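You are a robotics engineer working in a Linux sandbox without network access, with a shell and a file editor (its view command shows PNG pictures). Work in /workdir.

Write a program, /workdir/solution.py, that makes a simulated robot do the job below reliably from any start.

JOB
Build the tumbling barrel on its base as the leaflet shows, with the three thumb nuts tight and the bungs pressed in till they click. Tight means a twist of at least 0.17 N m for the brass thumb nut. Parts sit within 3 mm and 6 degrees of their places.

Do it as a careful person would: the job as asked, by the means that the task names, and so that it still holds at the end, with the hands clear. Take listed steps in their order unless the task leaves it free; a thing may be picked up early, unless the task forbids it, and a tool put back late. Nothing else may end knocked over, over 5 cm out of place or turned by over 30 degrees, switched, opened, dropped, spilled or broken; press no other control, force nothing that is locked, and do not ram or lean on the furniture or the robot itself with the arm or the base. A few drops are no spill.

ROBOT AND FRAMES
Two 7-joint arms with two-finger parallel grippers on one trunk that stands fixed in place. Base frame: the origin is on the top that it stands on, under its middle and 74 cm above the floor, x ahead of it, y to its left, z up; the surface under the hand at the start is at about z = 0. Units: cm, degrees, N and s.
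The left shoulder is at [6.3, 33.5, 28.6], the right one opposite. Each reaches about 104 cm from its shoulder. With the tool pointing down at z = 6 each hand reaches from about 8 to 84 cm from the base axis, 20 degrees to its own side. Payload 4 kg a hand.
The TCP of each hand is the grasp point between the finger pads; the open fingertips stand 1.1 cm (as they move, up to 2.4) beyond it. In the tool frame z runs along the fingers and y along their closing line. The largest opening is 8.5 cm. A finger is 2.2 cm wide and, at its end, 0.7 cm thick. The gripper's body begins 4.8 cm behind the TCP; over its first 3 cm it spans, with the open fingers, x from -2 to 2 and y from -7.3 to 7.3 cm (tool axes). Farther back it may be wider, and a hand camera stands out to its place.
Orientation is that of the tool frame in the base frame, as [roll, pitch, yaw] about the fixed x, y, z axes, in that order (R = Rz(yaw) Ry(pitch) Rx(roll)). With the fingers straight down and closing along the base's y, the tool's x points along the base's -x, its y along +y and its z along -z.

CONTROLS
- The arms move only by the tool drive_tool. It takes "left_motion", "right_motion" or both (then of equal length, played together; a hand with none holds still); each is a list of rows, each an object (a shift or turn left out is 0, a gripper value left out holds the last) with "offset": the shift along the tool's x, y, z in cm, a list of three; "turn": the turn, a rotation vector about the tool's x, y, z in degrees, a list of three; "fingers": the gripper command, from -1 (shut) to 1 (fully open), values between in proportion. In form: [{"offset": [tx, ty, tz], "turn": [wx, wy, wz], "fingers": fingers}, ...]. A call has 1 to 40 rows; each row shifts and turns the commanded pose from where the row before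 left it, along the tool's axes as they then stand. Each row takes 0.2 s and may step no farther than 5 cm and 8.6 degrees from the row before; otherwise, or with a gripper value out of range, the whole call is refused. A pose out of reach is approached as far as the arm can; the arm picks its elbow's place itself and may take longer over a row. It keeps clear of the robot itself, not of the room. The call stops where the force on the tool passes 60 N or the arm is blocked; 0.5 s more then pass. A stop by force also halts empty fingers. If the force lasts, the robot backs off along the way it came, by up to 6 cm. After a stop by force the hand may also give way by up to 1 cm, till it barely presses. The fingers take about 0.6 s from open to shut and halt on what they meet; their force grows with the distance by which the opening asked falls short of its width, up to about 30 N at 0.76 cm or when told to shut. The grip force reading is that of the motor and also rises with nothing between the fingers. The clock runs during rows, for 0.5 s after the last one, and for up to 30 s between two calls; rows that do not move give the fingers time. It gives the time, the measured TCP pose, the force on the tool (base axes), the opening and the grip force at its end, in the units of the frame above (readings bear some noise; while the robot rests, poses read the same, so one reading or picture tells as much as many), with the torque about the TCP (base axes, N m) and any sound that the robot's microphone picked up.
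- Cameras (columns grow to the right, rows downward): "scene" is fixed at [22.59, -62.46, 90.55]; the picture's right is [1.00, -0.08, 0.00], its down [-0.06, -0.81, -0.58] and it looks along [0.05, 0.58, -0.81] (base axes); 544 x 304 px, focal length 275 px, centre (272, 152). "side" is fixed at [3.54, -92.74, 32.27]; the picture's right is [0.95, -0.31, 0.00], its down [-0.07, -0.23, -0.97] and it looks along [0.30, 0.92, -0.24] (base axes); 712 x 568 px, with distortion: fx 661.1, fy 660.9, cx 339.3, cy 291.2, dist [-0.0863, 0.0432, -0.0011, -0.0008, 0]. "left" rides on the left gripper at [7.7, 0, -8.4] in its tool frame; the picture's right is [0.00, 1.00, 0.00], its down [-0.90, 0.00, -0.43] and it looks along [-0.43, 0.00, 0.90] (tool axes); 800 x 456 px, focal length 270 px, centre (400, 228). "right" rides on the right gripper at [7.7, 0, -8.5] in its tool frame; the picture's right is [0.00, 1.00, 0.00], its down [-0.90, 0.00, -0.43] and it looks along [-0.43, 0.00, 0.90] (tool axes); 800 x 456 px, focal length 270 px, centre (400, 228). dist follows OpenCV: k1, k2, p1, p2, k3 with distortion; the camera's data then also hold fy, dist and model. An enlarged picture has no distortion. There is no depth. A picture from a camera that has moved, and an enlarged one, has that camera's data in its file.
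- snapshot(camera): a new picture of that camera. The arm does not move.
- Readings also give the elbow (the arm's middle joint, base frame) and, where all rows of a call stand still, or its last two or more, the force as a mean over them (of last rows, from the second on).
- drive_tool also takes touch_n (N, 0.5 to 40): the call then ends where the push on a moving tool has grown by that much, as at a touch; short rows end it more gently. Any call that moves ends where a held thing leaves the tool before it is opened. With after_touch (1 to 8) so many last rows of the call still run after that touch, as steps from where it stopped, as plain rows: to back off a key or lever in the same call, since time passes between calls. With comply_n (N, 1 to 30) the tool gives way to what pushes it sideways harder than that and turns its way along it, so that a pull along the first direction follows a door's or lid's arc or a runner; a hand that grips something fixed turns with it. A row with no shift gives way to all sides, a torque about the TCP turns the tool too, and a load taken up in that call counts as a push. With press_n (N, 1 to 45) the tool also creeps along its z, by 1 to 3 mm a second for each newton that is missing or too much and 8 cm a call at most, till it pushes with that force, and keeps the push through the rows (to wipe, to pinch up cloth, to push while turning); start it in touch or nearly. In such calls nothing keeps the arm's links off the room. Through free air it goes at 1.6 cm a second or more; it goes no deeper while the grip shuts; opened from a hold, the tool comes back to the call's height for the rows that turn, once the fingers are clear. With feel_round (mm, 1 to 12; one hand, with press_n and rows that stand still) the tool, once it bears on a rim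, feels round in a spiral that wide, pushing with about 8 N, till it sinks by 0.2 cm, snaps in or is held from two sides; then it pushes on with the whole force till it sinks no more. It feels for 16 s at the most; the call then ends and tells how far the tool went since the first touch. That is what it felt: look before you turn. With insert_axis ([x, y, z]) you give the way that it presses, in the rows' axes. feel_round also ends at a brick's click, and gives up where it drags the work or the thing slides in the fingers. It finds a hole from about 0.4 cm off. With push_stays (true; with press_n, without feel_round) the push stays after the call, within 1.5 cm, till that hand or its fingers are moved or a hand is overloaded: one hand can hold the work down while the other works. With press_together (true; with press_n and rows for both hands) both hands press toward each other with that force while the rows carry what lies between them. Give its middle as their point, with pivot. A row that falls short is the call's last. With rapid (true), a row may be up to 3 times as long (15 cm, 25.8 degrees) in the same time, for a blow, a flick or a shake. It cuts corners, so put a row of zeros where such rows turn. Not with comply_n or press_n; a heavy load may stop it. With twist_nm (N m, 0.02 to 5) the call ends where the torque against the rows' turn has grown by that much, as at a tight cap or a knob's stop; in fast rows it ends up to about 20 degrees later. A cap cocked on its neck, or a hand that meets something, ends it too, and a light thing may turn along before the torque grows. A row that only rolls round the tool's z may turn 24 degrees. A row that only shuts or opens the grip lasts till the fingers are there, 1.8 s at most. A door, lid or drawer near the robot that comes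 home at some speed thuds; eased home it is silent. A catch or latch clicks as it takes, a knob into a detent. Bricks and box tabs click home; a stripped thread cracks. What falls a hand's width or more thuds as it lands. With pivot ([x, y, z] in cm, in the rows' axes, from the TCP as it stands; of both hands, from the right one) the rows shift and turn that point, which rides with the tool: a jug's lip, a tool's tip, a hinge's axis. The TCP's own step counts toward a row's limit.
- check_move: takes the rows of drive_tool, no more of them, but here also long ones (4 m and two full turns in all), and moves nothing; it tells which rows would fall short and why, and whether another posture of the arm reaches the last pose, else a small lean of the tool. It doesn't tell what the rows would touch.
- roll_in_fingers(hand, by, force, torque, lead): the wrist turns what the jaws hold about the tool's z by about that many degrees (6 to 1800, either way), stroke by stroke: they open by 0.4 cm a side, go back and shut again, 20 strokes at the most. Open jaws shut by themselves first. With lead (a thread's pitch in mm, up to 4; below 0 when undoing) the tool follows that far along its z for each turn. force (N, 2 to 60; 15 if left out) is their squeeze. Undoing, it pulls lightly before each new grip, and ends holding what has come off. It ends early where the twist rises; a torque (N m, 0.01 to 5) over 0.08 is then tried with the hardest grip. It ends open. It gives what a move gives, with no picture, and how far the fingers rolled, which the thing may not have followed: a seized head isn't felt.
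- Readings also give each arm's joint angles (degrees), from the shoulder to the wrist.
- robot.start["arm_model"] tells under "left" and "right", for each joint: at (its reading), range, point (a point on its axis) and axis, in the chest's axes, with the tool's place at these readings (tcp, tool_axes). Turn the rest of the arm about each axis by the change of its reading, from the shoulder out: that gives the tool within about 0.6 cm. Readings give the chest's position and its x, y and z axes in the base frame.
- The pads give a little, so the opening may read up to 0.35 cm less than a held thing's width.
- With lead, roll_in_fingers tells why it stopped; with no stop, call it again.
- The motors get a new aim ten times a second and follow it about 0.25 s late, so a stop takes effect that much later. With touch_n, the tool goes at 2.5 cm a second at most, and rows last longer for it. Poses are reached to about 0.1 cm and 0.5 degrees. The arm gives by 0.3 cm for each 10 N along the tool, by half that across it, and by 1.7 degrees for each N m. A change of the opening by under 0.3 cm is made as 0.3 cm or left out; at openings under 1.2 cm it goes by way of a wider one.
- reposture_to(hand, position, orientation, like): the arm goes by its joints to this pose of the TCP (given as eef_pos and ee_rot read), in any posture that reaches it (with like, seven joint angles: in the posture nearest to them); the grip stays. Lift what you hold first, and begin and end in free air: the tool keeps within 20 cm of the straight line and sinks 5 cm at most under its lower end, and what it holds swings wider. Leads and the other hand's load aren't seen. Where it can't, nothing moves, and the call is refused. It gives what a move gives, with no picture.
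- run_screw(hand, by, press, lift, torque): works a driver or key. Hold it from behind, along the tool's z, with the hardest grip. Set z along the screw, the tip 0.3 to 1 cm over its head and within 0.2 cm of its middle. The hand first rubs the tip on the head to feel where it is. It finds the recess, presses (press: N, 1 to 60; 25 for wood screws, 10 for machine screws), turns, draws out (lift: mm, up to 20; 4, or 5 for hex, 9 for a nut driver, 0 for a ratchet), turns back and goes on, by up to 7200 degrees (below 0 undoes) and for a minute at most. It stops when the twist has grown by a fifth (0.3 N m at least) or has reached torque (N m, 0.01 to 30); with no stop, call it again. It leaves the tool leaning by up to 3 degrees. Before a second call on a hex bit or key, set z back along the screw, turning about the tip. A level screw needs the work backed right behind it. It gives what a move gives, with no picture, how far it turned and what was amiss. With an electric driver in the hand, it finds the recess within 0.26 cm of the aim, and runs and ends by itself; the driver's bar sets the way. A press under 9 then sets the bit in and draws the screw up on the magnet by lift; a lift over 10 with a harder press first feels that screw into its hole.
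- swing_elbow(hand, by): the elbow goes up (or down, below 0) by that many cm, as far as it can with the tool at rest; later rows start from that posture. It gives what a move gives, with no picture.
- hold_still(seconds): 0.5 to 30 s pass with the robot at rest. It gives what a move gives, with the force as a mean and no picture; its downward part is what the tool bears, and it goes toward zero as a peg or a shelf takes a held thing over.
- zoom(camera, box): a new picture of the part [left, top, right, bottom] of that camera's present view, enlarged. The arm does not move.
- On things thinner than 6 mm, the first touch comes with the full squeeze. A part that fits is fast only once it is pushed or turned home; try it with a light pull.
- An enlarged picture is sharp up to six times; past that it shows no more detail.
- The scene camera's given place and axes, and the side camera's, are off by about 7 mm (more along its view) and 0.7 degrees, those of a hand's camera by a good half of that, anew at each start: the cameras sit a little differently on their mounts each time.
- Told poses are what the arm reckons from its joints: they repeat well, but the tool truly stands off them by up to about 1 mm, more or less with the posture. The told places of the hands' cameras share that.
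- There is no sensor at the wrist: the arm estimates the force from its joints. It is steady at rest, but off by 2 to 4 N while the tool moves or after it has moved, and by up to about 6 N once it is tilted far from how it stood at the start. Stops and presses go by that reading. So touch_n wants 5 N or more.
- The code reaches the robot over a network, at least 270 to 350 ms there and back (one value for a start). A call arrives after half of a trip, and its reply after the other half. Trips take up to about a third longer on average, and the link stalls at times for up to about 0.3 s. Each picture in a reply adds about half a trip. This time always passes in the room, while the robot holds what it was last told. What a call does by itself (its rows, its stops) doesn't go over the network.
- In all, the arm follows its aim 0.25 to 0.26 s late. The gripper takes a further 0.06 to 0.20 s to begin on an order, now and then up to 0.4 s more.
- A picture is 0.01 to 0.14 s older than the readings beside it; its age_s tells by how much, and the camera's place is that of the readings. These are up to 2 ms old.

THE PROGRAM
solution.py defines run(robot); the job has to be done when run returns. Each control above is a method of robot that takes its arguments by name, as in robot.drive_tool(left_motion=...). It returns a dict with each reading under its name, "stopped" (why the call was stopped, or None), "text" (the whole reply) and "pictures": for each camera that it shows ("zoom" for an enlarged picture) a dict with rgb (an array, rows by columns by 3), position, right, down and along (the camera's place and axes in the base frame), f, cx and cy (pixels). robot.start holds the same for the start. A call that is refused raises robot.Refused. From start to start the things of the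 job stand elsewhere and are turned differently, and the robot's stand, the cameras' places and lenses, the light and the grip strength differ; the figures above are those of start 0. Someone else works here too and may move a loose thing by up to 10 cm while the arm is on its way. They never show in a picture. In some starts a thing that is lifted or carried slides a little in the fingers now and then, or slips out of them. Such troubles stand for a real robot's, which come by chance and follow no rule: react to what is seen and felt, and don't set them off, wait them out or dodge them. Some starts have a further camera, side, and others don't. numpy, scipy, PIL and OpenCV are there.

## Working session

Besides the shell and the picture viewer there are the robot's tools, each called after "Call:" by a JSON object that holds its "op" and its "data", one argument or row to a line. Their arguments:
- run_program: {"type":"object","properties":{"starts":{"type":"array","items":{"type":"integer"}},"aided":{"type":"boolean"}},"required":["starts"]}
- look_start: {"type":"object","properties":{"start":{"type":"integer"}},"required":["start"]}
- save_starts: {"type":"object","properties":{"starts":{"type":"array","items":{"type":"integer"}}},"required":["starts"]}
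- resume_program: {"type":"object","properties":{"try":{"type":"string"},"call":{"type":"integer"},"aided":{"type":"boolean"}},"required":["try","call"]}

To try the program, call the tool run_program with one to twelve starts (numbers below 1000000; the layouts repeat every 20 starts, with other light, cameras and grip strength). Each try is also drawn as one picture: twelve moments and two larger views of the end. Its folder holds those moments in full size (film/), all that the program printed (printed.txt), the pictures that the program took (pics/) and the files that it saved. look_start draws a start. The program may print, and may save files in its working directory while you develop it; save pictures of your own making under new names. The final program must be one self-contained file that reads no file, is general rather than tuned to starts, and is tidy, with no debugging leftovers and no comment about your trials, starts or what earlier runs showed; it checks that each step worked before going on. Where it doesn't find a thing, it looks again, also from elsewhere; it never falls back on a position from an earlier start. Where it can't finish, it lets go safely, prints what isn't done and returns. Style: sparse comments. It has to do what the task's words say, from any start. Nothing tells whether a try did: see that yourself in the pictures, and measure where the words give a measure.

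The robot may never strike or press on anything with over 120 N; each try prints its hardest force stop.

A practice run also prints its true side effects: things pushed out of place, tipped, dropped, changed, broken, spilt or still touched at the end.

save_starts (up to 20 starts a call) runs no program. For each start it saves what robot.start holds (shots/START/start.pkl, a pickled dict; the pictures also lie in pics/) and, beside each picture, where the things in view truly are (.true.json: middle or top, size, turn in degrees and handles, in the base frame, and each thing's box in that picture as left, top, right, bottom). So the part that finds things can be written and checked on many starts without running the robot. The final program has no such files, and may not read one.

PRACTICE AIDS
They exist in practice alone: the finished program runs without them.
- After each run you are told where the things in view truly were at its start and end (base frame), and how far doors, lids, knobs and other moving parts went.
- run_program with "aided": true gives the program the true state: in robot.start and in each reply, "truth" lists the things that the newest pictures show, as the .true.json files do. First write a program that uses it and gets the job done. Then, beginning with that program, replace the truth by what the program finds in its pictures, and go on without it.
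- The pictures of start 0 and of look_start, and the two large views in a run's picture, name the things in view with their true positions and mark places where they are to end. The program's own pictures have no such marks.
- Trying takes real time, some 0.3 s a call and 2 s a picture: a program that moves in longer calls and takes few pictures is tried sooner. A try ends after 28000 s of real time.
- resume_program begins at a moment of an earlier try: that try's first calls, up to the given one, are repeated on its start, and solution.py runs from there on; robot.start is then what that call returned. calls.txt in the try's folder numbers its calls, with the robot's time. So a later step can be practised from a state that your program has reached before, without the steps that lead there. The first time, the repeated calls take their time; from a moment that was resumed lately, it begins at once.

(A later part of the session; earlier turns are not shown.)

```bash
cd /workdir && ls && ls dev dev/src bak runs | head -150 && wc -l dev/src/*.py
```

```text
__pycache__
bak
dev
mk.sh
pics
runs
shots
solution.py
start0
tmp
bak:
src0
src1
src2
src3

dev:
cal1.py
core0.py
data.py
dbg.py
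drop.py
e1.py
e10.py
e2.py
e3.py
e4.py
e5.py
e6.py
e7.py
e8.py
e9.py
e_head.py
ed.py
f1.py
f2.py
f3.py
f4.py
f5.py
g1.py
geo1.py
geo2.py
geo3.py
geo4.py
k1.py
leaflet.pkl
lib0.py
loose.pkl
mock.py
model14.py
n1.py
n2.py
old
p1.py
p2.py
p3.py
p4.py
r1.py
r2.py
r3.py
s1.py
show.py
src
t1.py
t2.py
t3.py
t4.py
t5.py
t6.py
t7.py
t8.py
tr.py
util.py
x1.py
x2.py
x3.py
x4.py
x5.py
x6.py
x7.py
x8.py
x9.py

dev/src:
a_math.py
b_arm.py
c_shapes.py
d_view.py
e_job.py

runs:
002_start0
003_start0
004_start0
005_start14
006_start0
007_start0
008_start14
009_start14
010_start14
011_start14
012_start14
013_start14
014_start20
014_start21
014_start22
014_start23
014_start24
014_start25
014_start26
014_start27
014_start28
014_start29
014_start30
014_start31
015_start32
015_start33
015_start34
015_start35
015_start36
015_start37
015_start38
015_start39
016_start40
016_start41
016_start42
016_start43
016_start44
016_start45
016_start46
016_start47
016_start48
016_start49
016_start50
016_start51
017_start43
017_start48
017_start50
017_start52
017_start53
017_start54
017_start55
017_start56
018_start43
018_start48
018_start52
018_start53
019_start0
020_start51
020_start54
020_start55
020_start56
021_start51
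021_start54
021_start55
021_start56
022_start55
023_start55
024_start57
024_start58
  108 dev/src/a_math.py
  187 dev/src/b_arm.py
  251 dev/src/c_shapes.py
  312 dev/src/d_view.py
  616 dev/src/e_job.py
 1474 total
```

```bash
cd /workdir && cat dev/src/a_math.py dev/src/b_arm.py
```

```text
"""Builds the tumbling barrel on its base. Units: cm, degrees, N."""
from contextlib import suppress
from functools import cached_property, lru_cache
from itertools import combinations, dropwhile, islice, product

import cv2
import numpy as np
from scipy.ndimage import gaussian_filter1d
from scipy.optimize import least_squares
from scipy.spatial.transform import Rotation

UP = np.array([0.0, 0.0, 1.0])


class Trouble(Exception):
    """The job can't go on."""


class Setback(Exception):
    """A step went wrong and may be tried again."""


# ---------------------------------------------------------------- poses (4 x 4)

def shift(x=0.0, y=0.0, z=0.0):
    T = np.eye(4)
    T[:3, 3] = x, y, z
    return T


def turn(vector):
    T = np.eye(4)
    T[:3, :3] = cv2.Rodrigues(np.radians(np.asarray(vector, float)))[0]
    return T


def rx(angle):
    return turn([angle, 0, 0])


def ry(angle):
    return turn([0, angle, 0])


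def rz(angle):
    return turn([0, 0, angle])


def many(shifts, turns):
    poses = np.tile(np.eye(4), (len(shifts), 1, 1))
    poses[:, :3, 3], poses[:, :3, :3] = shifts, Rotation.from_rotvec(np.radians(turns)).as_matrix()
    return poses


def inverse(T):
    return np.linalg.inv(T)


def apply(T, points):
    return np.asarray(points) @ T[:3, :3].T + T[:3, 3]


def rotation(T):
    return np.degrees(Rotation.from_matrix(T[:3, :3]).as_rotvec())


def placed(point, T):
    T = T.copy()
    T[:3, 3] = point
    return T


def raised(T, z):
    return placed([T[0, 3], T[1, 3], z], T)


def wrap(angle):
    return (angle + 180) % 360 - 180


def unit(angle):
    return np.array([np.cos(np.radians(angle)), np.sin(np.radians(angle)), 0.0])


def heading(vector):
    return np.degrees(np.arctan2(vector[1], vector[0]))


def norm(vector):
    return np.linalg.norm(vector, axis=-1)


def apart(A, B):
    return norm(A[:2, 3] - B[:2, 3])


def lean(T):
    return np.degrees(np.arccos(np.clip(T[2, 2], -1, 1)))


def along(axis):
    """A turn that takes z to the axis and leaves y level."""
    return rz(heading(axis)) @ ry(np.degrees(np.arccos(np.clip(axis[2] / norm(axis), -1, 1))))


def down(yaw, pitch=0.0):
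    """Fingers down, the camera's side toward yaw; pitch swings the fingers to that side."""
    return rz(yaw) @ rx(180) @ ry(pitch)


# ---------------------------------------------------------------- arms

MOUNT = shift(7.70, 0, -8.485) @ rz(90) @ rx(-25.5)
FOCAL, CENTRE = 270.5, np.array([400.0, 228.0])
TIP = 2.43
WIDE = 8.5


def tip(opening):
    """How far the fingertips stand beyond the TCP."""
    return min(TIP, (5.68 ** 2 - (opening / 2 - 0.55) ** 2) ** 0.5 - 3.2)


class Arm:
    def __init__(self, robot, name):
        self.robot, self.name = robot, name
        self.error, self.wood, self.load, self.holds, self.dropped = np.eye(4), None, None, [], None
        self.read_model(robot.start['arm_model'][name], np.array(robot.start['chest position']))
        self.read(robot.start)
        self.aim, self.first_view = self.T, View(self, robot.start['pictures'][name])
        outward = 55 * np.sign(self.shoulder[1])
        self.home = shift(*(self.shoulder + 44 * unit(outward) + 7 * UP)) @ down(outward)

    def read_model(self, model, chest):
        """Straightens the told arm to get its shoulder, link lengths and joint senses."""
        T, axes, points = np.eye(4), [], []
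        for axis, point, angle in zip(np.array(model['axis']), np.array(model['point']), model['at']):
            axes.append(T[:3, :3] @ axis)
            points.append(apply(T, point) + chest)
            T = T @ shift(*point) @ turn(-angle * axis / norm(axis)) @ shift(*-point)
        self.sense = np.sign([axis[1 if i % 2 else 2] for i, axis in enumerate(axes)])
        self.flange = np.eye(4)
        self.flange[:3, :3] = np.round(T[:3, :3] @ np.array(model['tool_axes']).T)
        self.shoulder = np.array([points[0][0], points[0][1], points[1][2]])
        self.links = np.diff([points[1][2], points[3][2], points[5][2], (apply(T, model['tcp']) + chest)[2]])
        self.limit = np.array(model['range'])[:, 1]

    def joints(self, T):
        """Joint angles for a tool pose with the elbow up, or None."""
        upper, fore, hand = self.links
        wrist = T[:3, 3] - hand * T[:3, 2] - self.shoulder
        span = norm(wrist)
        bend = (span ** 2 - upper ** 2 - fore ** 2) / (2 * upper * fore)
        if abs(bend) >= 1:
            return None
        q1, q4 = heading(wrist), np.degrees(np.arccos(bend))
        q2 = np.degrees(np.arccos(wrist[2] / span) - np.arccos((span ** 2 + upper ** 2 - fore ** 2) / (2 * span * upper)))
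        rest = (rz(q1) @ ry(q2 + q4)).T @ T @ self.flange.T
        q5, q6 = heading(rest[:, 2]), lean(rest)
        q7 = heading(((rz(q5) @ ry(q6)).T @ rest)[:, 0])
        return np.array([q1, q2, 0, q4, q5, q6, q7]) * self.sense

    def strain(self, T):
        """How awkward a tool pose is; infinite out of reach or with the wrist at the other arm."""
        q = self.joints(T)
        if q is None or min(q[3], abs(q[5])) < 12 or np.any(abs(q) > self.limit - [30, 5, 0, 2.5, 65, 4, 0]):
            return np.inf
        if norm((T[:3, 3] - self.links[2] * T[:3, 2] - self.shoulder * [1, -1, 1])[:2]) < 18:
            return np.inf
        return ((max(0, abs(q[6]) - 80) / 40) ** 2 + max(0, q[3] - 137) / 4 + (max(0, 50 - q[3]) / 12) ** 2
                + (q[4] / 70) ** 2 + max(0, 25 - abs(q[5])) / 6)

    def read(self, reply):
        self.reply = reply
        self.T = shift(*reply[self.name + '_eef_pos'])
        self.T[:3, :3] = Rotation.from_euler('xyz', reply[self.name + '_ee_rot'], degrees=True).as_matrix()
        self.q = np.array(reply[self.name + '_joint angles'])
        self.opening = reply[self.name + '_opening']

    def drive(self, way, opening=None, step=4.8, **options):
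        """Leads the commanded pose through the poses of way; False if it was stopped."""
        rows, last, free = [], self.aim, True
        for T in way:
            move = inverse(last) @ T
            count = int(max(1, np.ceil(norm(move[:3, 3]) / step), np.ceil(norm(rotation(move)) / 8.4)))
            spin = rotation(move) / count
            rows += [{'offset': (turn(-i * spin)[:3, :3] @ move[:3, 3] / count).tolist(), 'turn': spin.tolist()}
                     for i in range(count)]
            last = T
        if opening is not None:
            rows[0]['fingers'] = float(np.clip(opening / 4.26 - 1, -1, 1))
        while rows and free:
            self.read(self.robot.drive_tool(**{self.name + '_motion': rows[:40]}, **options))
            rows, free = rows[40:], not self.reply['stopped'] and 'out of reach' not in self.reply['text']
        if 'as far along as the tool got' in self.reply['text']:
            self.aim = raised(last, self.T[2, 3])
        else:
            self.aim = last if free else self.T
        self.feel_load()
        return free

    def feel_load(self):
        if self.load and ('left the tool' in self.reply['text'] or self.opening < 0.25):
            self.dropped, self.load = self.held(), None
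            raise Setback('it slipped out of the fingers')

    def held(self, view=None):
        """The load in the base frame, now or when the view was taken."""
        return Thing(self.load.kind, (view.tool if view else self.T) @ self.load.T)

    def arrived(self, T, within=0.22):
        miss = inverse(self.T) @ T
        return norm(miss[:3, 3]) < within and norm(rotation(miss)) < 4 * within

    def go(self, *way, **options):
        """A move through free air."""
        free = self.drive(way, **options)
        if free and not self.arrived(way[-1]):
            self.aim = self.T
            free = self.drive(way[-1:]) and self.arrived(way[-1], 0.6)
        if not free:
            raise Setback('the arm was held up')

    def step(self, T, view, **options):
        """From where the view was taken to T: up before sideways, sideways before down."""
        T = T @ inverse(view.tool) @ self.aim
        corner = raised(T, self.aim[2, 3]) if T[2, 3] < self.aim[2, 3] else raised(self.aim, T[2, 3])
        return self.drive([corner, T], step=0.5, **options)

    def grip(self, opening):
        self.drive([self.aim], opening=opening)

    def wiggle(self, radius):
        """Presses down while the hand goes round in a small circle."""
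        middle = self.aim
        self.drive([shift(*(radius * unit(angle))) @ middle for angle in range(0, 720, 45)] + [middle],
                   press_n=12, insert_axis=(-middle[2, :3]).tolist())
        self.aim = raised(middle, self.T[2, 3])

    def feel_in(self, force):
        self.drive([self.aim] * 8, press_n=force, feel_round=3)
        self.aim = self.T

    def roll(self, angle):
        """Screws on the nut between the fingers; True once it is tight."""
        self.read(self.robot.roll_in_fingers(hand=self.name, by=angle, force=15, torque=0.25, lead=1.0))
        self.aim = self.T
        if self.opening < 1:
            self.dropped = Thing(NUT, self.T)
            raise Setback('it fell off the rod')
        return 'rose to the torque' in self.reply['text']

    def polar(self, T):
        """Azimuth and radius round the shoulder, height, wrist turn and lean of a tool pose."""
        radial = T[:3, 3] - self.shoulder
        local = rz(-heading(radial)) @ placed([0, 0, 0], T)
        axis = np.cross(-UP, local[:3, 2])
        tilt = axis / max(norm(axis), 1e-9) * (180 - lean(local))
        return np.r_[heading(radial), norm(radial[:2]), T[2, 3], heading((turn(-tilt) @ local)[:, 0]), tilt]

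    def way(self, T, height, bulge=0):
        """From above the hand to above T, round the shoulder and without winding the wrist past its end."""
        first, last = (self.polar(raised(end, max(height, end[2, 3]))) for end in (self.aim, T))
        wound = -self.q[6] * self.sense[6]
        first[3] = wound + wrap(first[3] - wound)
        change = last - first
        count = int(max(norm([np.radians(change[0]) * max(first[1], last[1]), abs(change[1]) + 3 * abs(bulge), change[2]]) / 4.5,
                        norm([abs(change[0] + change[3]), *change[4:]]) / 7.8)) + 2
        steps = np.linspace(first, last, count)
        steps[:, 1] += bulge * np.sin(np.linspace(0, np.pi, count))
        return [raised(shift(*(self.shoulder + radius * unit(azimuth))), z) @ rz(azimuth) @ turn(tilt) @ down(wrist)
                for azimuth, radius, z, wrist, *tilt in steps]

    def twisted(self):
        q = self.joints(self.T)
        return q is not None and max(abs(wrap(self.q - q))[[0, 2, 6]]) > 40

    def reposture(self):
        T = self.aim
        with suppress(self.robot.Refused):
            self.read(self.robot.reposture_to(
                hand=self.name, position=T[:3, 3].tolist(), like=self.joints(self.T).tolist(),
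                orientation=Rotation.from_matrix(T[:3, :3]).as_euler('xyz', degrees=True).tolist()))
        self.aim = T if self.arrived(T) else self.T

    def picture(self, points=None):
        """The whole view, or one enlarged to show the points."""
        if points is None:
            return View(self, self.robot.snapshot(camera=self.name)['pictures'][self.name])
        seen = apply(inverse(self.T @ MOUNT @ self.error), points)
        pixels = np.clip(CENTRE + FOCAL * seen[:, :2] / np.maximum(seen[:, 2:], 1e-3), 0, 2 * CENTRE)
        half = CENTRE * np.clip(np.max((np.ptp(pixels, axis=0) / 2 + 10) / CENTRE), 1 / 5, 1)
        middle = np.clip((pixels.min(0) + pixels.max(0)) / 2, half, 2 * CENTRE - half)
        box = np.clip(np.r_[middle - half, middle + half], 0, np.r_[2 * CENTRE, 2 * CENTRE])
        return View(self, self.robot.zoom(camera=self.name, box=box.tolist())['pictures']['zoom'])
```

```bash
cd /workdir && cat dev/src/c_shapes.py
```

```text
# ---------------------------------------------------------------- shapes

def polygon(apothem, sides=36, first=0.0, at=(0, 0, 0)):
    reach = apothem / np.cos(np.pi / sides)
    return np.array([at + reach * unit(first + 360 * (i + 0.5) / sides) for i in range(sides)])[:, :2]


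def oblong(x0, x1, y0, y1):
    return [(x0, y0), (x1, y0), (x1, y1), (x0, y1)]


def edge(a, b, face, other, sharp=True):
    """Samples of an edge: point, direction, the normals of both faces, and whether it shows face-on too."""
    a, b = np.array(a, float), np.array(b, float)
    count = 8 if sharp else int(norm(b - a)) + 2
    return [np.r_[a + (b - a) * (i + 0.5) / count, (b - a) / norm(b - a), face, other, sharp] for i in range(count)]


def ring(radius, z, face=UP, at=(0, 0, 0), upright=True):
    return [np.r_[at + radius * unit(angle) + z * UP, unit(angle + 90), face, unit(angle) if upright else face, True]
            for angle in np.arange(0, 360, 15 if radius < 3 else 5)]


def hole(radius, z, at=(0, 0, 0), face=UP):
    return ring(radius, z, face, at, upright=False)


def wall(a, b):
    """Where a black wall of the base, facing to the right of a-b, meets the bright floor."""
    face = np.cross(b - a, UP) / norm(b - a)
    return edge(a + 0.8 * UP, b + 0.8 * UP, face, face) + edge(a + 2.2 * UP, b + 2.2 * UP, face, UP, False) * 2


class Solid:
    """An upright convex prism."""

    def __init__(self, outline, low, high):
        self.outline, self.low, self.high = np.array(outline, float), low, high
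        sides = np.roll(self.outline, -1, 0) - self.outline
        normals = sides[:, ::-1] * [1, -1] / norm(sides)[:, None]
        self.normals = np.r_[np.c_[normals, np.zeros(len(normals))], [UP, -UP]]
        self.depths = np.r_[np.sum(normals * self.outline, 1), high, -low]
        self.corners = np.array([[*corner, z] for z in (low, high) for corner in self.outline])

    def beyond(self, points):
        return points @ self.normals.T - self.depths

    def edges(self):
        (low, high), faces, found = np.split(self.corners, 2), self.normals[:-2], []
        for i in range(len(faces)):
            found += edge(low[i], high[i], faces[i - 1], faces[i], len(faces) < 9)
            if len(faces) < 9:
                found += edge(low[i - 1], low[i], faces[i - 1], -UP) + edge(high[i - 1], high[i], faces[i - 1], UP)
        return found


class Cylinder(Solid):
    def __init__(self, radius, low, high, at=(0, 0, 0)):
        super().__init__(polygon(radius, at=at), low, high)
        self.rims = ring(radius, low, -UP, at) + ring(radius, high, UP, at)

    def edges(self):
        return super().edges() + self.rims


class Kind:
    """A sort of thing, standing on its origin.

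    To mount a part, the fingertips take it at the height level, where it is width wide. It meets its seat entry above
    its place. holds are the yaws and widths at which a fallen one can be pinched, and stations the heights.
    hues bounds its red-green and green-blue against the bench's."""

    def __init__(self, name, solids, width=0.0, level=0.0, entry=1.4, symmetry=360, yaws=(0,), holds=None, stations=None,
                 hues=None, marks=(), plain=False):
        self.name, self.solids, self.width, self.level, self.entry = name, solids, width, level, entry
        self.turns, self.yaws, self.hues, self.holds = range(0, 360, symmetry), yaws, hues, holds or {0: width}
        self.corners = np.concatenate([solid.corners for solid in solids])
        self.height, self.radius = self.corners[:, 2].max(), norm(self.corners[:, :2]).max()
        self.stations = stations or np.linspace(1.3, self.height - 1.3, 5)
        self.edges = np.array([*marks, *([] if plain else sum((solid.edges() for solid in solids), []))])

    def grasp(self, yaw, pitch):
        cos, sin, _ = unit(pitch)
        return shift(z=self.level + cos + 0.8 * abs(sin)) @ down(yaw, pitch) @ shift(z=1 - tip(self.width))

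    def rests(self, G):
        """The cost and the pose of each way in which a hand at the pose G on a part can put it down."""
        for roll in (0,) if self is PLATE else (0, 90, 270) if self.hues else (0, 180, 90, 270):
            rest = ry(roll) @ rz(90 - heading(G[:, 1]))
            if (pitch := 180 - lean(rest @ G)) < 80:
                yield 25 * (roll % 180 > 0) + (pitch / 38) ** 2, raised(rest, -apply(rest, self.corners)[:, 2].min())


@lru_cache(256)
def shadow(kind, pose):
    """A box round a thing, and the planes that bound each of its solids together with the room under it."""
    T, hulls = np.reshape(pose, (4, 4)), []
    for solid in kind.solids:
        normals = solid.normals @ T[:3, :3].T
        depths, upper = solid.depths + normals @ T[:3, 3], normals[:, 2] > 0.02
        rim = Solid(cv2.convexHull(np.float32(apply(T, solid.corners)[:, :2].round(2)))[:, 0], 0, 0)
        hulls.append((np.r_[normals[upper], rim.normals[:-2]], np.r_[depths[upper], rim.depths[:-2]]))
    corners = apply(T, kind.corners)
    return (corners.min(0) - [3, 3, np.inf], corners.max(0) + 3), hulls


class Thing:
    def __init__(self, kind, T):
        self.kind, self.T, self.doubted = kind, T, False

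    def at(self, height=0.5):
        return apply(self.T, height * self.kind.height * UP)

    def corners(self):
        return apply(self.T, self.kind.corners)

    def square_up(self):
        """Of the poses that look the same, takes the handiest."""
        if not self.kind.hues and lean(self.T) > 90:
            self.T = self.T @ shift(z=self.kind.height) @ ry(180)
        if len(self.kind.turns) > 6:
            self.T = placed(self.T[:3, 3], along(self.T[:3, 2]))

    def is_at(self, T):
        return (norm(self.at() - Thing(self.kind, T).at()) < 0.45
                and any(norm(rotation(inverse(T @ rz(a)) @ self.T)) < 10 for a in self.kind.turns))

    def distance(self, points):
        """From the points to the thing, counting all that lies under it as solid."""
        (low, high), hulls = shadow(self.kind, tuple(self.T.ravel()))
        points = np.asarray(points)
        points = points[np.all((points > low) & (points < high), 1)]
        return min((points @ normals.T - depths).max(1).min(initial=3.0) for normals, depths in hulls) if len(points) else 3.0

    def hides(self, eye, points):
        local, hidden = apply(inverse(self.T), np.r_[[eye], points]), np.zeros(len(points), bool)
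        for solid in self.kind.solids:
            depths = solid.beyond(local) + 0.02
            start, end = depths[0], depths[1:]
            open_ = ~((start > 0) & (end > 0)).any(1)
            crossing = start / (start - end[open_] + 1e-12)
            hidden[open_] |= (np.where(start > 0, crossing, 0).max(1) < np.where(end[open_] > 0, crossing, 1).min(1))
        return hidden


def base_kind():
    solids, marks = [Cylinder(9.7, 0, 0.8), Solid(polygon(1.13, 6, 30), 0.8, 2.2)], ring(9.7, 0.8)
    for angle in range(0, 360, 60):
        out, side = unit(angle), unit(angle + 90)
        solids.append(Solid([(r * out + s * r * side / 3 ** 0.5)[:2] for r, s in ((4.77, -1), (6.5, -1), (6.5, 1), (4.77, 1))], 0.8, 2.2))
        marks += wall(6.5 * out - 3.5 * side, 6.5 * out + 3.5 * side) + wall(4.77 * out + 1.9 * side, 4.77 * out - 1.9 * side)
    for angle in THIRDS:
        out, side = -unit(angle), 0.58 * unit(angle - 90)
        solids += [Solid([(r * out + s * side)[:2] for r, s in ((1, -1), (5.2, -1), (5.2, 1), (1, 1))], 0.8, 2.2),
                   Cylinder(0.3, 0.8, 12.4, -8.5 * out)]
        marks += wall(1.6 * out - side, 4.6 * out - side) + wall(4.6 * out + side, 1.6 * out + side)
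        marks += hole(0.22, 12.4, -8.5 * out)[::3]
    return Kind('base', solids, symmetry=120, marks=marks, plain=True)


def leaflet_lines():
    """The rim of the sloping leaflet and the rules between its rows; y is up."""
    up, face, side = unit(60), unit(150), UP
    lines = [(s * up + z * side, s * up + (z + 14) * side) for s in (0.5, 9.8, 18.8, 31) for z in (-21, -7, 7)]
    lines += [(s * up + z * side, (s + 7.5) * up + z * side) for s in (1, 8.5, 16, 23.5) for z in (-21, 21)]
    return sum((edge(a, b, face, face) for a, b in lines), [])


def pad_lines(side):
    """The rim of a pad of the open gripper, in the tool frame."""
    rim = [(-0.96, 0, -3.5), (-0.96, 0, -0.6), (-0.78, 0, -0.18), (-0.36, 0, 0), (0.64, 0, 0), (1.12, 0, -0.25), (1.12, 0.7, -0.25)]
    rim, face = (np.array(rim) + [0, 4.26, tip(WIDE) - 0.05]) * [1, side, 1], [0, -side, 0]
    return sum((edge(a, b, face, face)[::1 if norm(b - a) > 0.65 else 3] for a, b in zip(rim, rim[1:])), [])


THIRDS = (90, 210, 330)
AXLE = Kind('axle', [Solid(polygon(0.8, 6, 30), 0.15, 13.85), Solid(polygon(0.65, 6, 30), 0, 14)], 1.6, 8.5, symmetry=60,
            holds={0: 1.6, 30: 1.72})
VANE = Kind('vane', [Solid(oblong(-2, 2, -0.25, 0.25), 0.03, 9.8)], 0.5, 6.0, symmetry=180, holds={0: 0.5, 90: 4.0})
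STAVE = Kind('stave', [Solid([(-2.94, -0.4), (2.94, -0.4), (3.4, 0.4), (-3.4, 0.4)], 0, 10)], 0.8, 8.5, yaws=(0, 180),
             holds={0: 0.8, 90: 6.7, 180: 0.8, 270: 6.7})
TUBE = Kind('tube', [Cylinder(0.7, 0.03, 10)], 1.4, 5.2, 11.6, 15)
PLATE = Kind('plate', [Solid(polygon(6.45, 6), 0, 0.8), Cylinder(9.7, 0.8, 1.6), Cylinder(1.7, 1.6, 3.8)],
             3.4, 1.75, 4.8, 120, range(90, 210, 15), dict.fromkeys(range(0, 120, 30), 3.4), [3.0], ((-2, -0.3), (-0.33, 0.3)),
             sum((hole(0.45, 1.6, 8.5 * unit(angle)) + hole(1.05, 1.6, 3.6 * unit(angle)) for angle in THIRDS), []))
NUT = Kind('nut', [Cylinder(0.7, 0, 0.45), Cylinder(1.25, 0.45, 1.5)], 2.5, 0.5, 0.8, 15, stations=[0.95, 1.35],
           hues=((-0.25, 0.3), (0.2, 3)), marks=hole(0.4, 1.5) + hole(0.4, 0, face=-UP))
BUNG = Kind('bung', [Cylinder(0.88, 0, 0.2), Cylinder(1.05, 0.2, 0.7), Cylinder(1.34, 0.7, 0.97), Cylinder(0.78, 0.97, 2.36)],
            1.6, 1.18, 0.7, 15, holds={0: 2.7}, stations=[0.9, 1.35], hues=((0.22, 0), (2, 3)))
BASE = base_kind()
ROD = Kind('rod', [Cylinder(0.3, 9, 12.3), Cylinder(0.22, 12.3, 12.4)])
LEAFLET = Kind('leaflet', [Solid([(0, 0), (19.5, 0), (15.6, 27)], -21, 21)], plain=True, marks=leaflet_lines())
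FITTINGS = Kind('fittings', [Solid(oblong(8.7, 13, -38.7, -12), 0, 0.4), Solid(oblong(37.8, 60, -90, 90), 0, 90)], plain=True)
PADS = Kind('pads', [Solid(oblong(-1, 1, -5, 5), -9, -8)], plain=True, marks=pad_lines(1) + pad_lines(-1))
COLUMN = Kind('column', [Cylinder(4.8, 0, 36)])
BENCH = (-41, -59), (37, 47)

# Where the parts stand in the rack, and where they go on the base.
STOCK = ([(AXLE, shift(7.5, 9.5, 0.6) @ rz(90))] + [(VANE, shift(x, 9.5, 0.6) @ rz(90)) for x in (-1, -5.5, -10)]
         + [(STAVE, shift(x, 0, 0.6) @ rz(-90)) for x in (10, 6, 2, -2, -6, -10)]
         + [(TUBE, shift(x, 16.4, 0.6)) for x in (7, 0, -7)])
STEPS = [(AXLE, [shift(z=0.8)]),
         (VANE, [rz(angle) @ shift(3.24, 0, 0.8) for angle in (30, 150, 270)]),
         (STAVE, [rz(angle - 90) @ shift(0, 5.6, 0.8) for angle in (0, 60, 120)]),
         (STAVE, [rz(angle - 90) @ shift(0, 5.6, 0.8) for angle in (180, 240, 300)]),
         (TUBE, [rz(angle) @ shift(8.5, 0, 0.8) for angle in THIRDS]),
         (PLATE, [shift(z=10.0)]),
         (NUT, [rz(angle) @ shift(8.5, 0, 11.6) for angle in THIRDS]),
         (BUNG, [rz(angle) @ shift(3.6, 0, 10.9) for angle in THIRDS])]


def holder(kind, T):
    x, y = abs(kind.corners[:, :2]).max(0) + 0.48
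    return Solid(apply(T, np.c_[oblong(-x, x, -y, y), np.zeros(4)])[:, :2], 0.6, 2.1)


RACK = Kind('rack', [Solid(oblong(-12.7, 12.7, -4.8, 18.8), 0, 0.6)] + [holder(kind, T) for kind, T in STOCK])
STOCKED = Kind('stocked rack', RACK.solids + [Solid(apply(T, np.c_[kind.solids[0].outline, 0 * kind.solids[0].outline[:, 0]])[:, :2],
                                                    0.6, 0.6 + kind.height) for kind, T in STOCK], plain=True,
               marks=RACK.solids[0].edges() + [np.r_[apply(T, row[:3]), (row[3:12].reshape(3, 3) @ T[:3, :3].T).ravel(), row[12]]
                                               for kind, T in STOCK for row in kind.edges[::2] if row[2] > 2.2])
BASE_TOPS = np.r_[BASE.edges[BASE.edges[:, 2] == 2.2][::2], hole(9.7, 0.8)[::2]]
RACK_TOPS = STOCKED.edges[abs(STOCKED.edges[:, 2] - 10.5) < 0.15]


@lru_cache(64)
def hand_points(opening):
    """Points on the skin of the gripper, its camera and the wrist, in the tool frame; the fingers may yet close a little."""
    h, end, points = opening / 2, tip(max(opening - 1.2, 0)), []
    outline = [(0.75, h, end), (0.75, h + 0.7, end), (1.1, h + 0.7, end - 0.4), (0.8, h + 1.35, end - 0.7), (0.8, h + 1.35, end - 2.7),
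               (1.35, h + 3.2, end - 4.5), (1.35, 6.4 + h / 4, -6.4), (1.95, 6.4 + h / 4, -8.3), (1.95, 3.75, -10)]
    for a, b in zip(np.array(outline), np.array(outline[1:])):
        for point in np.linspace(a, b, int(norm(b - a) / 0.7) + 2):
            points += [point * [x, y, 1] for x in (-1, 0, 1) for y in (-1, 1)]
    points += [(x, y * h, end - z) for x in (-1.1, 1.1) for y in (-1, 1) for z in (0.4, 1.2, 2, 2.8, 3.7)]
    points += [(x, y, -4.8) for x in (-1.95, 0, 1.95) for y in np.linspace(-5, 5, 11)]
    for x0, x1, y, z in ((-3.75, 3.75, 3.75, -7.5), (-5.5, -3.2, 2.5, -8.3), (3.7, 9.9, 1.4, -8.0), (3.7, 9.9, 1.4, -11.9),
                         (0, 7.9, 4.7, -14)):
        points += [(u, v, z) for u in np.linspace(x0, x1, 8) for v in np.linspace(-y, y, 7)]
    points += [4.6 * unit(angle) - z * UP for angle in range(0, 360, 30) for z in range(13, 35, 3)]
    return np.array(points, float)


def fingers(tool, opening):
    """Both fingers as things that hide part of a picture."""
    h = opening / 2 + 0.07 if opening > 0.3 else -0.1
    kind = Kind('finger', [Solid(oblong(h, h + 1.4, -2.5, tip(opening) + 0.1), -1.2, 1.2),
                           Solid([(h, -1.3), (h / 3 + 0.5, -7), (7 + h / 4, -7), (h + 3.4, -1.8), (h + 1.5, 0)], -1.9, 1.9)], plain=True)
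    return [Thing(kind, tool @ rz(side) @ rx(90)) for side in (90, -90)]
```

```bash
cd /workdir && cat dev/src/d_view.py
```

```text
# ---------------------------------------------------------------- pictures

WAYS = 12


class View:
    def __init__(self, arm, picture):
        self.arm, self.rgb = arm, np.asarray(picture['rgb'], np.float32)
        self.size = np.array(self.rgb.shape[1::-1])
        self.f, self.centre = picture['f'], np.array([picture['cx'], picture['cy']]) - 0.5
        self.told = shift(*picture['position'])
        self.told[:3, :3] = Rotation.from_matrix(np.array([picture['right'], picture['down'], picture['along']]).T).as_matrix()
        self.tool = self.told @ inverse(MOUNT)
        self.fingers = fingers(self.tool, arm.opening)
        self.tone = np.log(self.rgb + 25)

    @property
    def camera(self):
        return self.told @ self.arm.error

    def project(self, points, camera=None):
        seen = apply(inverse(self.camera if camera is None else camera), points)
        return self.centre + self.f * seen[..., :2] / np.maximum(seen[..., 2:], 1e-3)

    @property
    def eye(self):
        return self.camera[:3, 3]

    def rays(self, pixels):
        rays = np.insert((pixels - self.centre) / self.f, 2, 1, -1) @ self.camera[:3, :3].T
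        return rays / norm(rays)[..., None]

    def cast(self, pixel, z):
        """Where the ray through a pixel is at the height z."""
        ray = self.rays(pixel)
        return self.eye + ray * (z - self.eye[2]) / min(ray[2], -1e-3)

    def inside(self, pixels):
        return np.all((pixels > 4) & (pixels < self.size - 5), -1)

    def shows(self, points, things=()):
        shown = self.inside(self.project(points))
        for thing in [*self.fingers, *things]:
            shown[shown] = ~thing.hides(self.eye, points[shown])
        return shown

    def outline(self, thing, others=()):
        """The visible samples of a thing's edges and their directions, in its own frame."""
        edges, eye = thing.kind.edges, apply(inverse(thing.T), self.eye)
        one, other = (np.sum(edges[:, i:i + 3] * (eye - edges[:, :3]), 1) > 0 for i in (6, 9))
        edges = edges[(one != other) | (one & (edges[:, 12] > 0))]
        edges = edges[self.shows(apply(thing.T, edges[:, :3]), {thing, *others})]
        return edges[:, :3], edges[:, 3:6]

    def across(self, points, directions):
        """The pixels of edge samples and the unit normals of the edges there."""
        pixels = self.project(points)
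        along = self.project(points + 0.01 * directions) - pixels
        return pixels, along[..., ::-1] * [1, -1] / (norm(along)[..., None] + 1e-9)

    @cached_property
    def hues(self):
        return -np.diff(np.log(cv2.GaussianBlur(self.rgb, (0, 0), 0.8) + 10))

    def hues_at(self, points):
        return self.hues[tuple(self.project(points).astype(int).T[::-1])]

    def patches(self, kind):
        """The middle pixel and the area of each patch that has the kind's colour."""
        mask = cv2.inRange(self.hues - self.arm.wood, *kind.hues)
        mask = cv2.morphologyEx(mask, cv2.MORPH_CLOSE, np.ones((3, 3), np.uint8))
        _, _, stats, middles = cv2.connectedComponentsWithStats(mask)
        return [(middle, area) for middle, area in zip(middles[1:], stats[1:, 4]) if area > 20]

    @cached_property
    def contours(self):
        """Edge pixels, and the direction across them in steps of 180 / WAYS degrees."""
        soft = cv2.GaussianBlur(self.tone, (0, 0), 1.0)
        gx, gy = cv2.Sobel(soft, -1, 1, 0) * 125, cv2.Sobel(soft, -1, 0, 1) * 125
        floor = max(9, 2.2 * np.median(np.hypot(gx, gy).max(2)))
        on = cv2.Canny(gx.astype(np.int16), gy.astype(np.int16), floor, 2 * floor, L2gradient=True) > 0
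        return on, np.angle(np.sum((gx + 1j * gy) ** 2, 2)) * WAYS / (2 * np.pi)

    @cached_property
    def gaps(self):
        on, way = self.contours
        return np.array([cv2.distanceTransform(np.uint8(~on | (abs((way - i + WAYS / 2) % WAYS - WAYS / 2) > 1.1)), cv2.DIST_L2, 3)
                         for i in range(WAYS)])

    @cached_property
    def strokes(self):
        """The rays through both ends of each straight edge."""
        found = [cv2.HoughLinesP(np.uint8(gaps == 0), 1, np.radians(0.5), 20, minLineLength=30, maxLineGap=5) for gaps in self.gaps]
        return self.rays(np.concatenate([lines.reshape(-1, 2, 2) for lines in found if lines is not None]))

    def gap(self, pixels, normals):
        """How far the pixels are from an edge that runs their way."""
        way = np.round(np.arctan2(normals[..., 1], normals[..., 0]) * WAYS / np.pi).astype(int) % WAYS
        column, row = (np.clip(pixels[..., i] + 0.5, 0, self.size[i] - 1).astype(int) for i in (0, 1))
        return self.gaps[way, row, column]

    def nearest_edge(self, pixels, normals, slack):
        """The signed distance to the edge near each pixel, and how clear it is (0 to 1)."""
        steps = np.arange(-12, 12.1, 0.5)
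        grid = (pixels[:, None, None] + normals[:, None, None] * steps[:, None, None]
                + normals[:, None, None, ::-1] * [1, -1] * np.arange(-2, 3)[:, None]).astype(np.float32)
        tones = cv2.remap(self.tone, grid.reshape(len(pixels), -1, 2), None, cv2.INTER_LINEAR, borderMode=cv2.BORDER_REPLICATE)
        slope = 2 * norm(gaussian_filter1d(tones.reshape(*grid.shape[:3], 3).mean(2), 2, 1, order=1))
        before, here, after = slope[:, :-2], slope[:, 1:-1], slope[:, 2:]
        clear = np.where((here > before) & (here >= after), here ** 2 / (here ** 2 + 0.025 ** 2), 0)
        best = np.arange(len(pixels)), np.argmax(clear * here ** 0.3 * np.exp(-(steps[1:-1] / slack[:, None]) ** 2 / 8), 1)
        bend = np.minimum(before[best] - 2 * here[best] + after[best], -1e-6)
        return steps[1:-1][best[1]] + np.clip(0.25 * (before[best] - after[best]) / bend, -1, 1), clear[best]


def moves(points, pivot):
    """How the points shift with each cm and degree that the frame pivot moves: 6 x n x 3."""
    axes = pivot[:3, :3].T[:, None]
    return np.r_[axes + 0 * points, np.radians(np.cross(axes, points - pivot[:3, 3]))]


def moved(T, pivot, by):
    return pivot @ shift(*by[:3]) @ turn(by[3:]) @ inverse(pivot) @ T


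def roam(thing, views, spread, others, pivot):
    """A random search, ever narrower, for the move that lays a thing's edges on those in the views."""
    random, tracks = np.random.default_rng(0), []
    for view in views:
        points, directions = view.outline(thing, others)
        points = apply(thing.T, points)
        pixels, normals = view.across(points, directions @ thing.T[:3, :3].T)
        flow = (view.project(points + 0.01 * moves(points, pivot) * spread[:, None, None]) - pixels) * 100
        tracks.append((view, pixels, normals, flow))
    reach = np.median(np.concatenate([norm(norm(flow).T) for *_, flow in tracks] + [[1]]))
    trials = random.uniform(-1, 1, (2500, 6))
    for width in np.geomspace(0.25, min(0.06, 0.7 / reach), 7):
        score = sum(np.sum(1 / (1 + (view.gap(pixels + np.tensordot(trials, flow, 1), normals) / (1.2 + 0.4 * width * reach)) ** 2), 1)
                    for view, pixels, normals, flow in tracks) * (1 - 0.02 * np.sum(trials ** 2, 1))
        best = trials[np.argsort(-score)[:40]]
        trials = np.repeat(best, 15, 0) + random.normal(0, 1, (600, 6)) * random.uniform(0.2, 1, (600, 1)) * width
        trials = np.r_[best, trials + 0.6 * (random.permutation(trials) - random.permutation(trials)) * (random.random((600, 1)) < 0.4)]
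        trials = np.clip(trials, -1.2, 1.2)
    return best[0] * spread


def fit(thing, views, spread, others=(), pivot=None):
    """The pose, within spread (cm and degrees in the frame pivot), at which a thing's edges meet those
    in the views, and the share of them that do."""
    pivot, spread = placed(thing.at(), thing.T) if pivot is None else pivot, np.array(spread, float)
    others = [other for other in others if other is not thing]
    by, share = roam(thing, views, spread, others, pivot), 0.0
    for turn_ in range(6):
        T = moved(thing.T, pivot, by)
        if turn_ % 3 == 0:
            outlines = [(view, *view.outline(Thing(thing.kind, T), others)) for view in views]
        rows = []
        for view, points, directions in outlines:
            if len(points):
                points = apply(T, points)
                pixels, normals = view.across(points, directions @ T[:3, :3].T)
                slack = np.hypot(0.7, 0.025 * view.f / norm(points - view.eye))
                miss, clear = view.nearest_edge(pixels, normals, slack)
                slopes = np.sum((view.project(points + 0.01 * moves(points, pivot)) - pixels) * normals, 2).T * 100
                rows.append(np.c_[slopes * spread / slack[:, None], miss / slack, clear])
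        if sum(map(len, rows)) < 15:
            return thing.T, 0.0
        slopes, miss, clear = np.split(np.concatenate(rows), [6, 7], 1)
        weight = clear / (1 + (miss / 1.5) ** 2) ** 2
        by = by + spread * np.linalg.solve(slopes.T @ (weight * slopes) + 4 * np.eye(6), (slopes.T @ (weight * miss))[:, 0] - 4 * by / spread)
        share = weight.mean()
    return moved(thing.T, pivot, by), share


def best_fit(kind, guesses, views, others, pivot=None):
    """The best fit from guesses (pose, spread, handicap) and its share of edges met."""
    fits = []
    for T, spread, handicap in guesses:
        T, share = fit(Thing(kind, T), views, spread, others, pivot)
        sunk = max(0, -0.25 - apply(T, kind.corners)[:, 2].min())
        fits.append((T, share, share - handicap - 3 * sunk))
    return max(fits, key=lambda found: found[2], default=(None, 0.0))[:2]


def sweep(tops, views, yaws):
    """Lays edges that all lie at one height everywhere on the table; the pose that meets most edges in the views."""
    pitch, pad, corner, cells = 0.5, 70, np.array([5, -100]), (140, 320)
    grid = np.dstack([*(corner[:, None, None] + pitch * np.indices(cells)), np.full(cells, tops[:, 2].mean())])
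    met, seen = np.zeros((WAYS, *cells), np.float32), np.full(cells, 0.3)
    for view in views:
        shown = view.shows(grid.reshape(-1, 3)).reshape(cells)
        slack = 0.7 * view.f / norm(grid[shown] - view.eye)
        seen += shown
        for way in range(WAYS):
            met[way, shown] += np.exp(-(view.gap(*view.across(grid[shown], unit(way * 180 / WAYS))) / slack) ** 2)
    met = np.pad((met - 0.7 * met.mean(0)) / seen, ((0, 0), (pad, pad), (pad, pad))).astype(np.float32)
    found = []
    for yaw in yaws:
        spots = np.round(apply(rz(yaw), tops[:, :3])[:, :2] / pitch).astype(int) + pad
        ways = np.round((heading(tops[:, 3:6].T) + yaw) * WAYS / 180).astype(int) % WAYS
        score = sum(met[way, i:i + cells[0], j:j + cells[1]] for way, (i, j) in zip(ways, spots)) / len(tops)
        found.append((score.max(), yaw, *grid.reshape(-1, 3)[score.argmax(), :2]))
    score, yaw, x, y = max(found)
    return shift(x, y) @ rz(yaw), score


def crossing(kind, views, near):
    """Where the rays through the kind's patches meet that pass closest to a point; None without two of them."""
    rows = []
    for view in views:
        offs = [np.eye(3) - np.outer(ray, ray) for ray in (view.rays(pixel) for pixel, _ in view.patches(kind))]
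        off = min(offs, key=lambda off: norm(off @ (near - view.eye)), default=None)
        if offs and norm(off @ (near - view.eye)) < kind.radius + 2:
            rows.append(np.c_[off, off @ view.eye])
    if len(rows) > 1:
        return np.linalg.lstsq(*np.hsplit(np.concatenate(rows), [3]), rcond=None)[0][:, 0]


def edges_met(views, points, directions, slack):
    """For edge samples in space, how well the views bear each out, and how many views it falls into."""
    met, shown = 0, 0
    for view in views:
        pixels, normals = view.across(points, directions)
        inside = view.inside(pixels)
        met = met + inside * np.exp(-(view.gap(pixels, normals) * norm(points - view.eye) / view.f / slack) ** 2)
        shown = shown + inside
    return met, shown


def stray_lines(views, things, length):
    """The ends of straight edges in space that the views agree on and that belong to no known thing."""
    lines = []
    for one, other in combinations(views, 2):
        planes = np.cross(*other.strokes.transpose(1, 0, 2))
        ends = one.eye + (planes @ (other.eye - one.eye) / (one.strokes @ planes.T + 1e-12))[..., None] * one.strokes[:, :, None]
        ends = ends.transpose(0, 2, 1, 3)
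        sights = ends.mean(2) - other.eye
        between = np.sum(np.cross(other.strokes[:, 0], sights) * np.cross(sights, other.strokes[:, 1]), 2) > 0
        spans, heights = norm(ends[:, :, 1] - ends[:, :, 0]), ends[..., 2]
        lines.append(ends[between & (spans > 2.5) & (spans < 1.1 * length) & (heights.min(2) > 0.15) & (heights.max(2) < 17)])
    lines = np.concatenate(lines)
    points, spans = np.linspace(lines[:, 0], lines[:, 1], 9), lines[:, 1] - lines[:, 0]
    met, shown = edges_met(views, points, spans + 0 * points, 0.15)
    score = (met.sum(0) - 15) / np.maximum(shown.sum(0), 27) * norm(spans) ** 0.5
    found = []
    for i in np.argsort(-score)[:600]:
        if (all(norm(points[4, i] - line.mean(0)) > 0.5 for line in found)
                and not any(thing.distance(points[4:5, i]) < 0.2 and thing.distance(points[1:2, i]) < 0.2 for thing in things)):
            found.append(lines[i])
    return found[:40]


def agreement(kind, poses, views, slack):
    """For many poses of a convex kind, the share of its edges that the views bear out."""
    edges, met, shown = kind.edges[::2], 0, 0
    for view in views:
        eyes = np.einsum('mji,mj->mi', poses[:, :3, :3], view.eye - poses[:, :3, 3])
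        one, other = (eyes @ edges[:, i:i + 3].T > np.sum(edges[:, i:i + 3] * edges[:, :3], 1) for i in (6, 9))
        pose, sample = np.nonzero((one != other) | (one & (edges[:, 12] > 0)))
        points, directions = (np.einsum('kij,kj->ki', poses[pose, :3, :3], edges[sample, i:i + 3]) for i in (0, 3))
        here, inside = edges_met([view], points + poses[pose, :3, 3], directions, slack)
        met, shown = met + np.bincount(pose, here, len(poses)), shown + np.bincount(pose, inside, len(poses))
    return met / (shown + 20)


def pick_out(kind, views, things):
    """The likeliest poses of a long part that lies anyhow among known things."""
    random, outline, guesses = np.random.default_rng(0), kind.solids[0].outline, []
    for a, b in stray_lines(views, things, kind.height):
        play = abs(kind.height - norm(b - a)) / 2
        poses = placed((a + b) / 2, along(b - a)) @ many(np.zeros((300, 3)), random.uniform(0, 360, (300, 1)) * UP)
        poses = poses @ many(np.c_[-random.choice(outline, 300), random.uniform(-play, play, 300)], np.zeros((300, 3)))
        for slack in (0.5, 0.35, 0.2):
            score = agreement(kind, poses @ shift(z=-kind.height / 2), views, slack)
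            best = poses[np.argsort(-score)[:10]]
            poses = np.r_[best, np.repeat(best, 12, 0) @ many(*random.normal(0, slack, (2, 120, 3)) * [[[0.5, 0.5, 1]], [[4, 4, 15]]])]
        part = Thing(kind, best[0] @ shift(z=-kind.height / 2))
        core = apply(part.T, np.linspace(0.2, 0.8, 7)[:, None] * kind.height * UP)
        if part.corners()[:, 2].min() > -0.5 and all(thing.distance(core) > 0 for thing in things):
            guesses.append((score.max(), part.T))
    return [T for _, T in sorted(guesses, key=lambda guess: -guess[0])[:6]]


def calibrate(arm, views, base, others):
    """Finds how the camera truly sits on the hand, and the base, from views of the base and of the open fingers.
    Returns whether the views agree."""
    marks, seen = np.array([[*corner, 1.5] for corner in polygon(6, 6)]), []
    for view in views:
        T, _ = fit(base, [view], (1.8, 1.8, 0.7, 0.6, 0.6, 5), others, base.T)
        T, share = fit(Thing(BASE, T), [view], (0.1, 0.1, 0.3, 1, 1, 0.5), others, T)
        if share > 0.52:
            seen.append((view, view.project(apply(T, marks))))
    if len(seen) < 4:
        return False
    first, tips = arm.first_view, [(0, y, tip(WIDE)) for y in (-4.26, 4.26)]
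    first.fingers = []
    T, share = fit(Thing(PADS, first.tool), [first], (1, 1, 1, 0.1, 0.1, 1), pivot=first.tool)
    pads, weight = first.project(apply(T, tips)), 2 * (share > 0.65)

    def poses(x):
        return shift(*x[:3]) @ turn(x[3:6]), base.T @ shift(*x[6:8]) @ rz(x[8])

    def misses(x):
        error, T = poses(x)
        return np.r_[x / 4, weight * (first.project(apply(first.tool, tips), first.told @ error) - pads).ravel(),
                     np.ravel([view.project(apply(T, marks), view.told @ error) - pixels for view, pixels in seen])]

    found = least_squares(misses, np.zeros(9), loss='soft_l1')
    arm.error, base.T = poses(found.x)
    return np.abs(found.fun[9:]).mean() < 1.2
```

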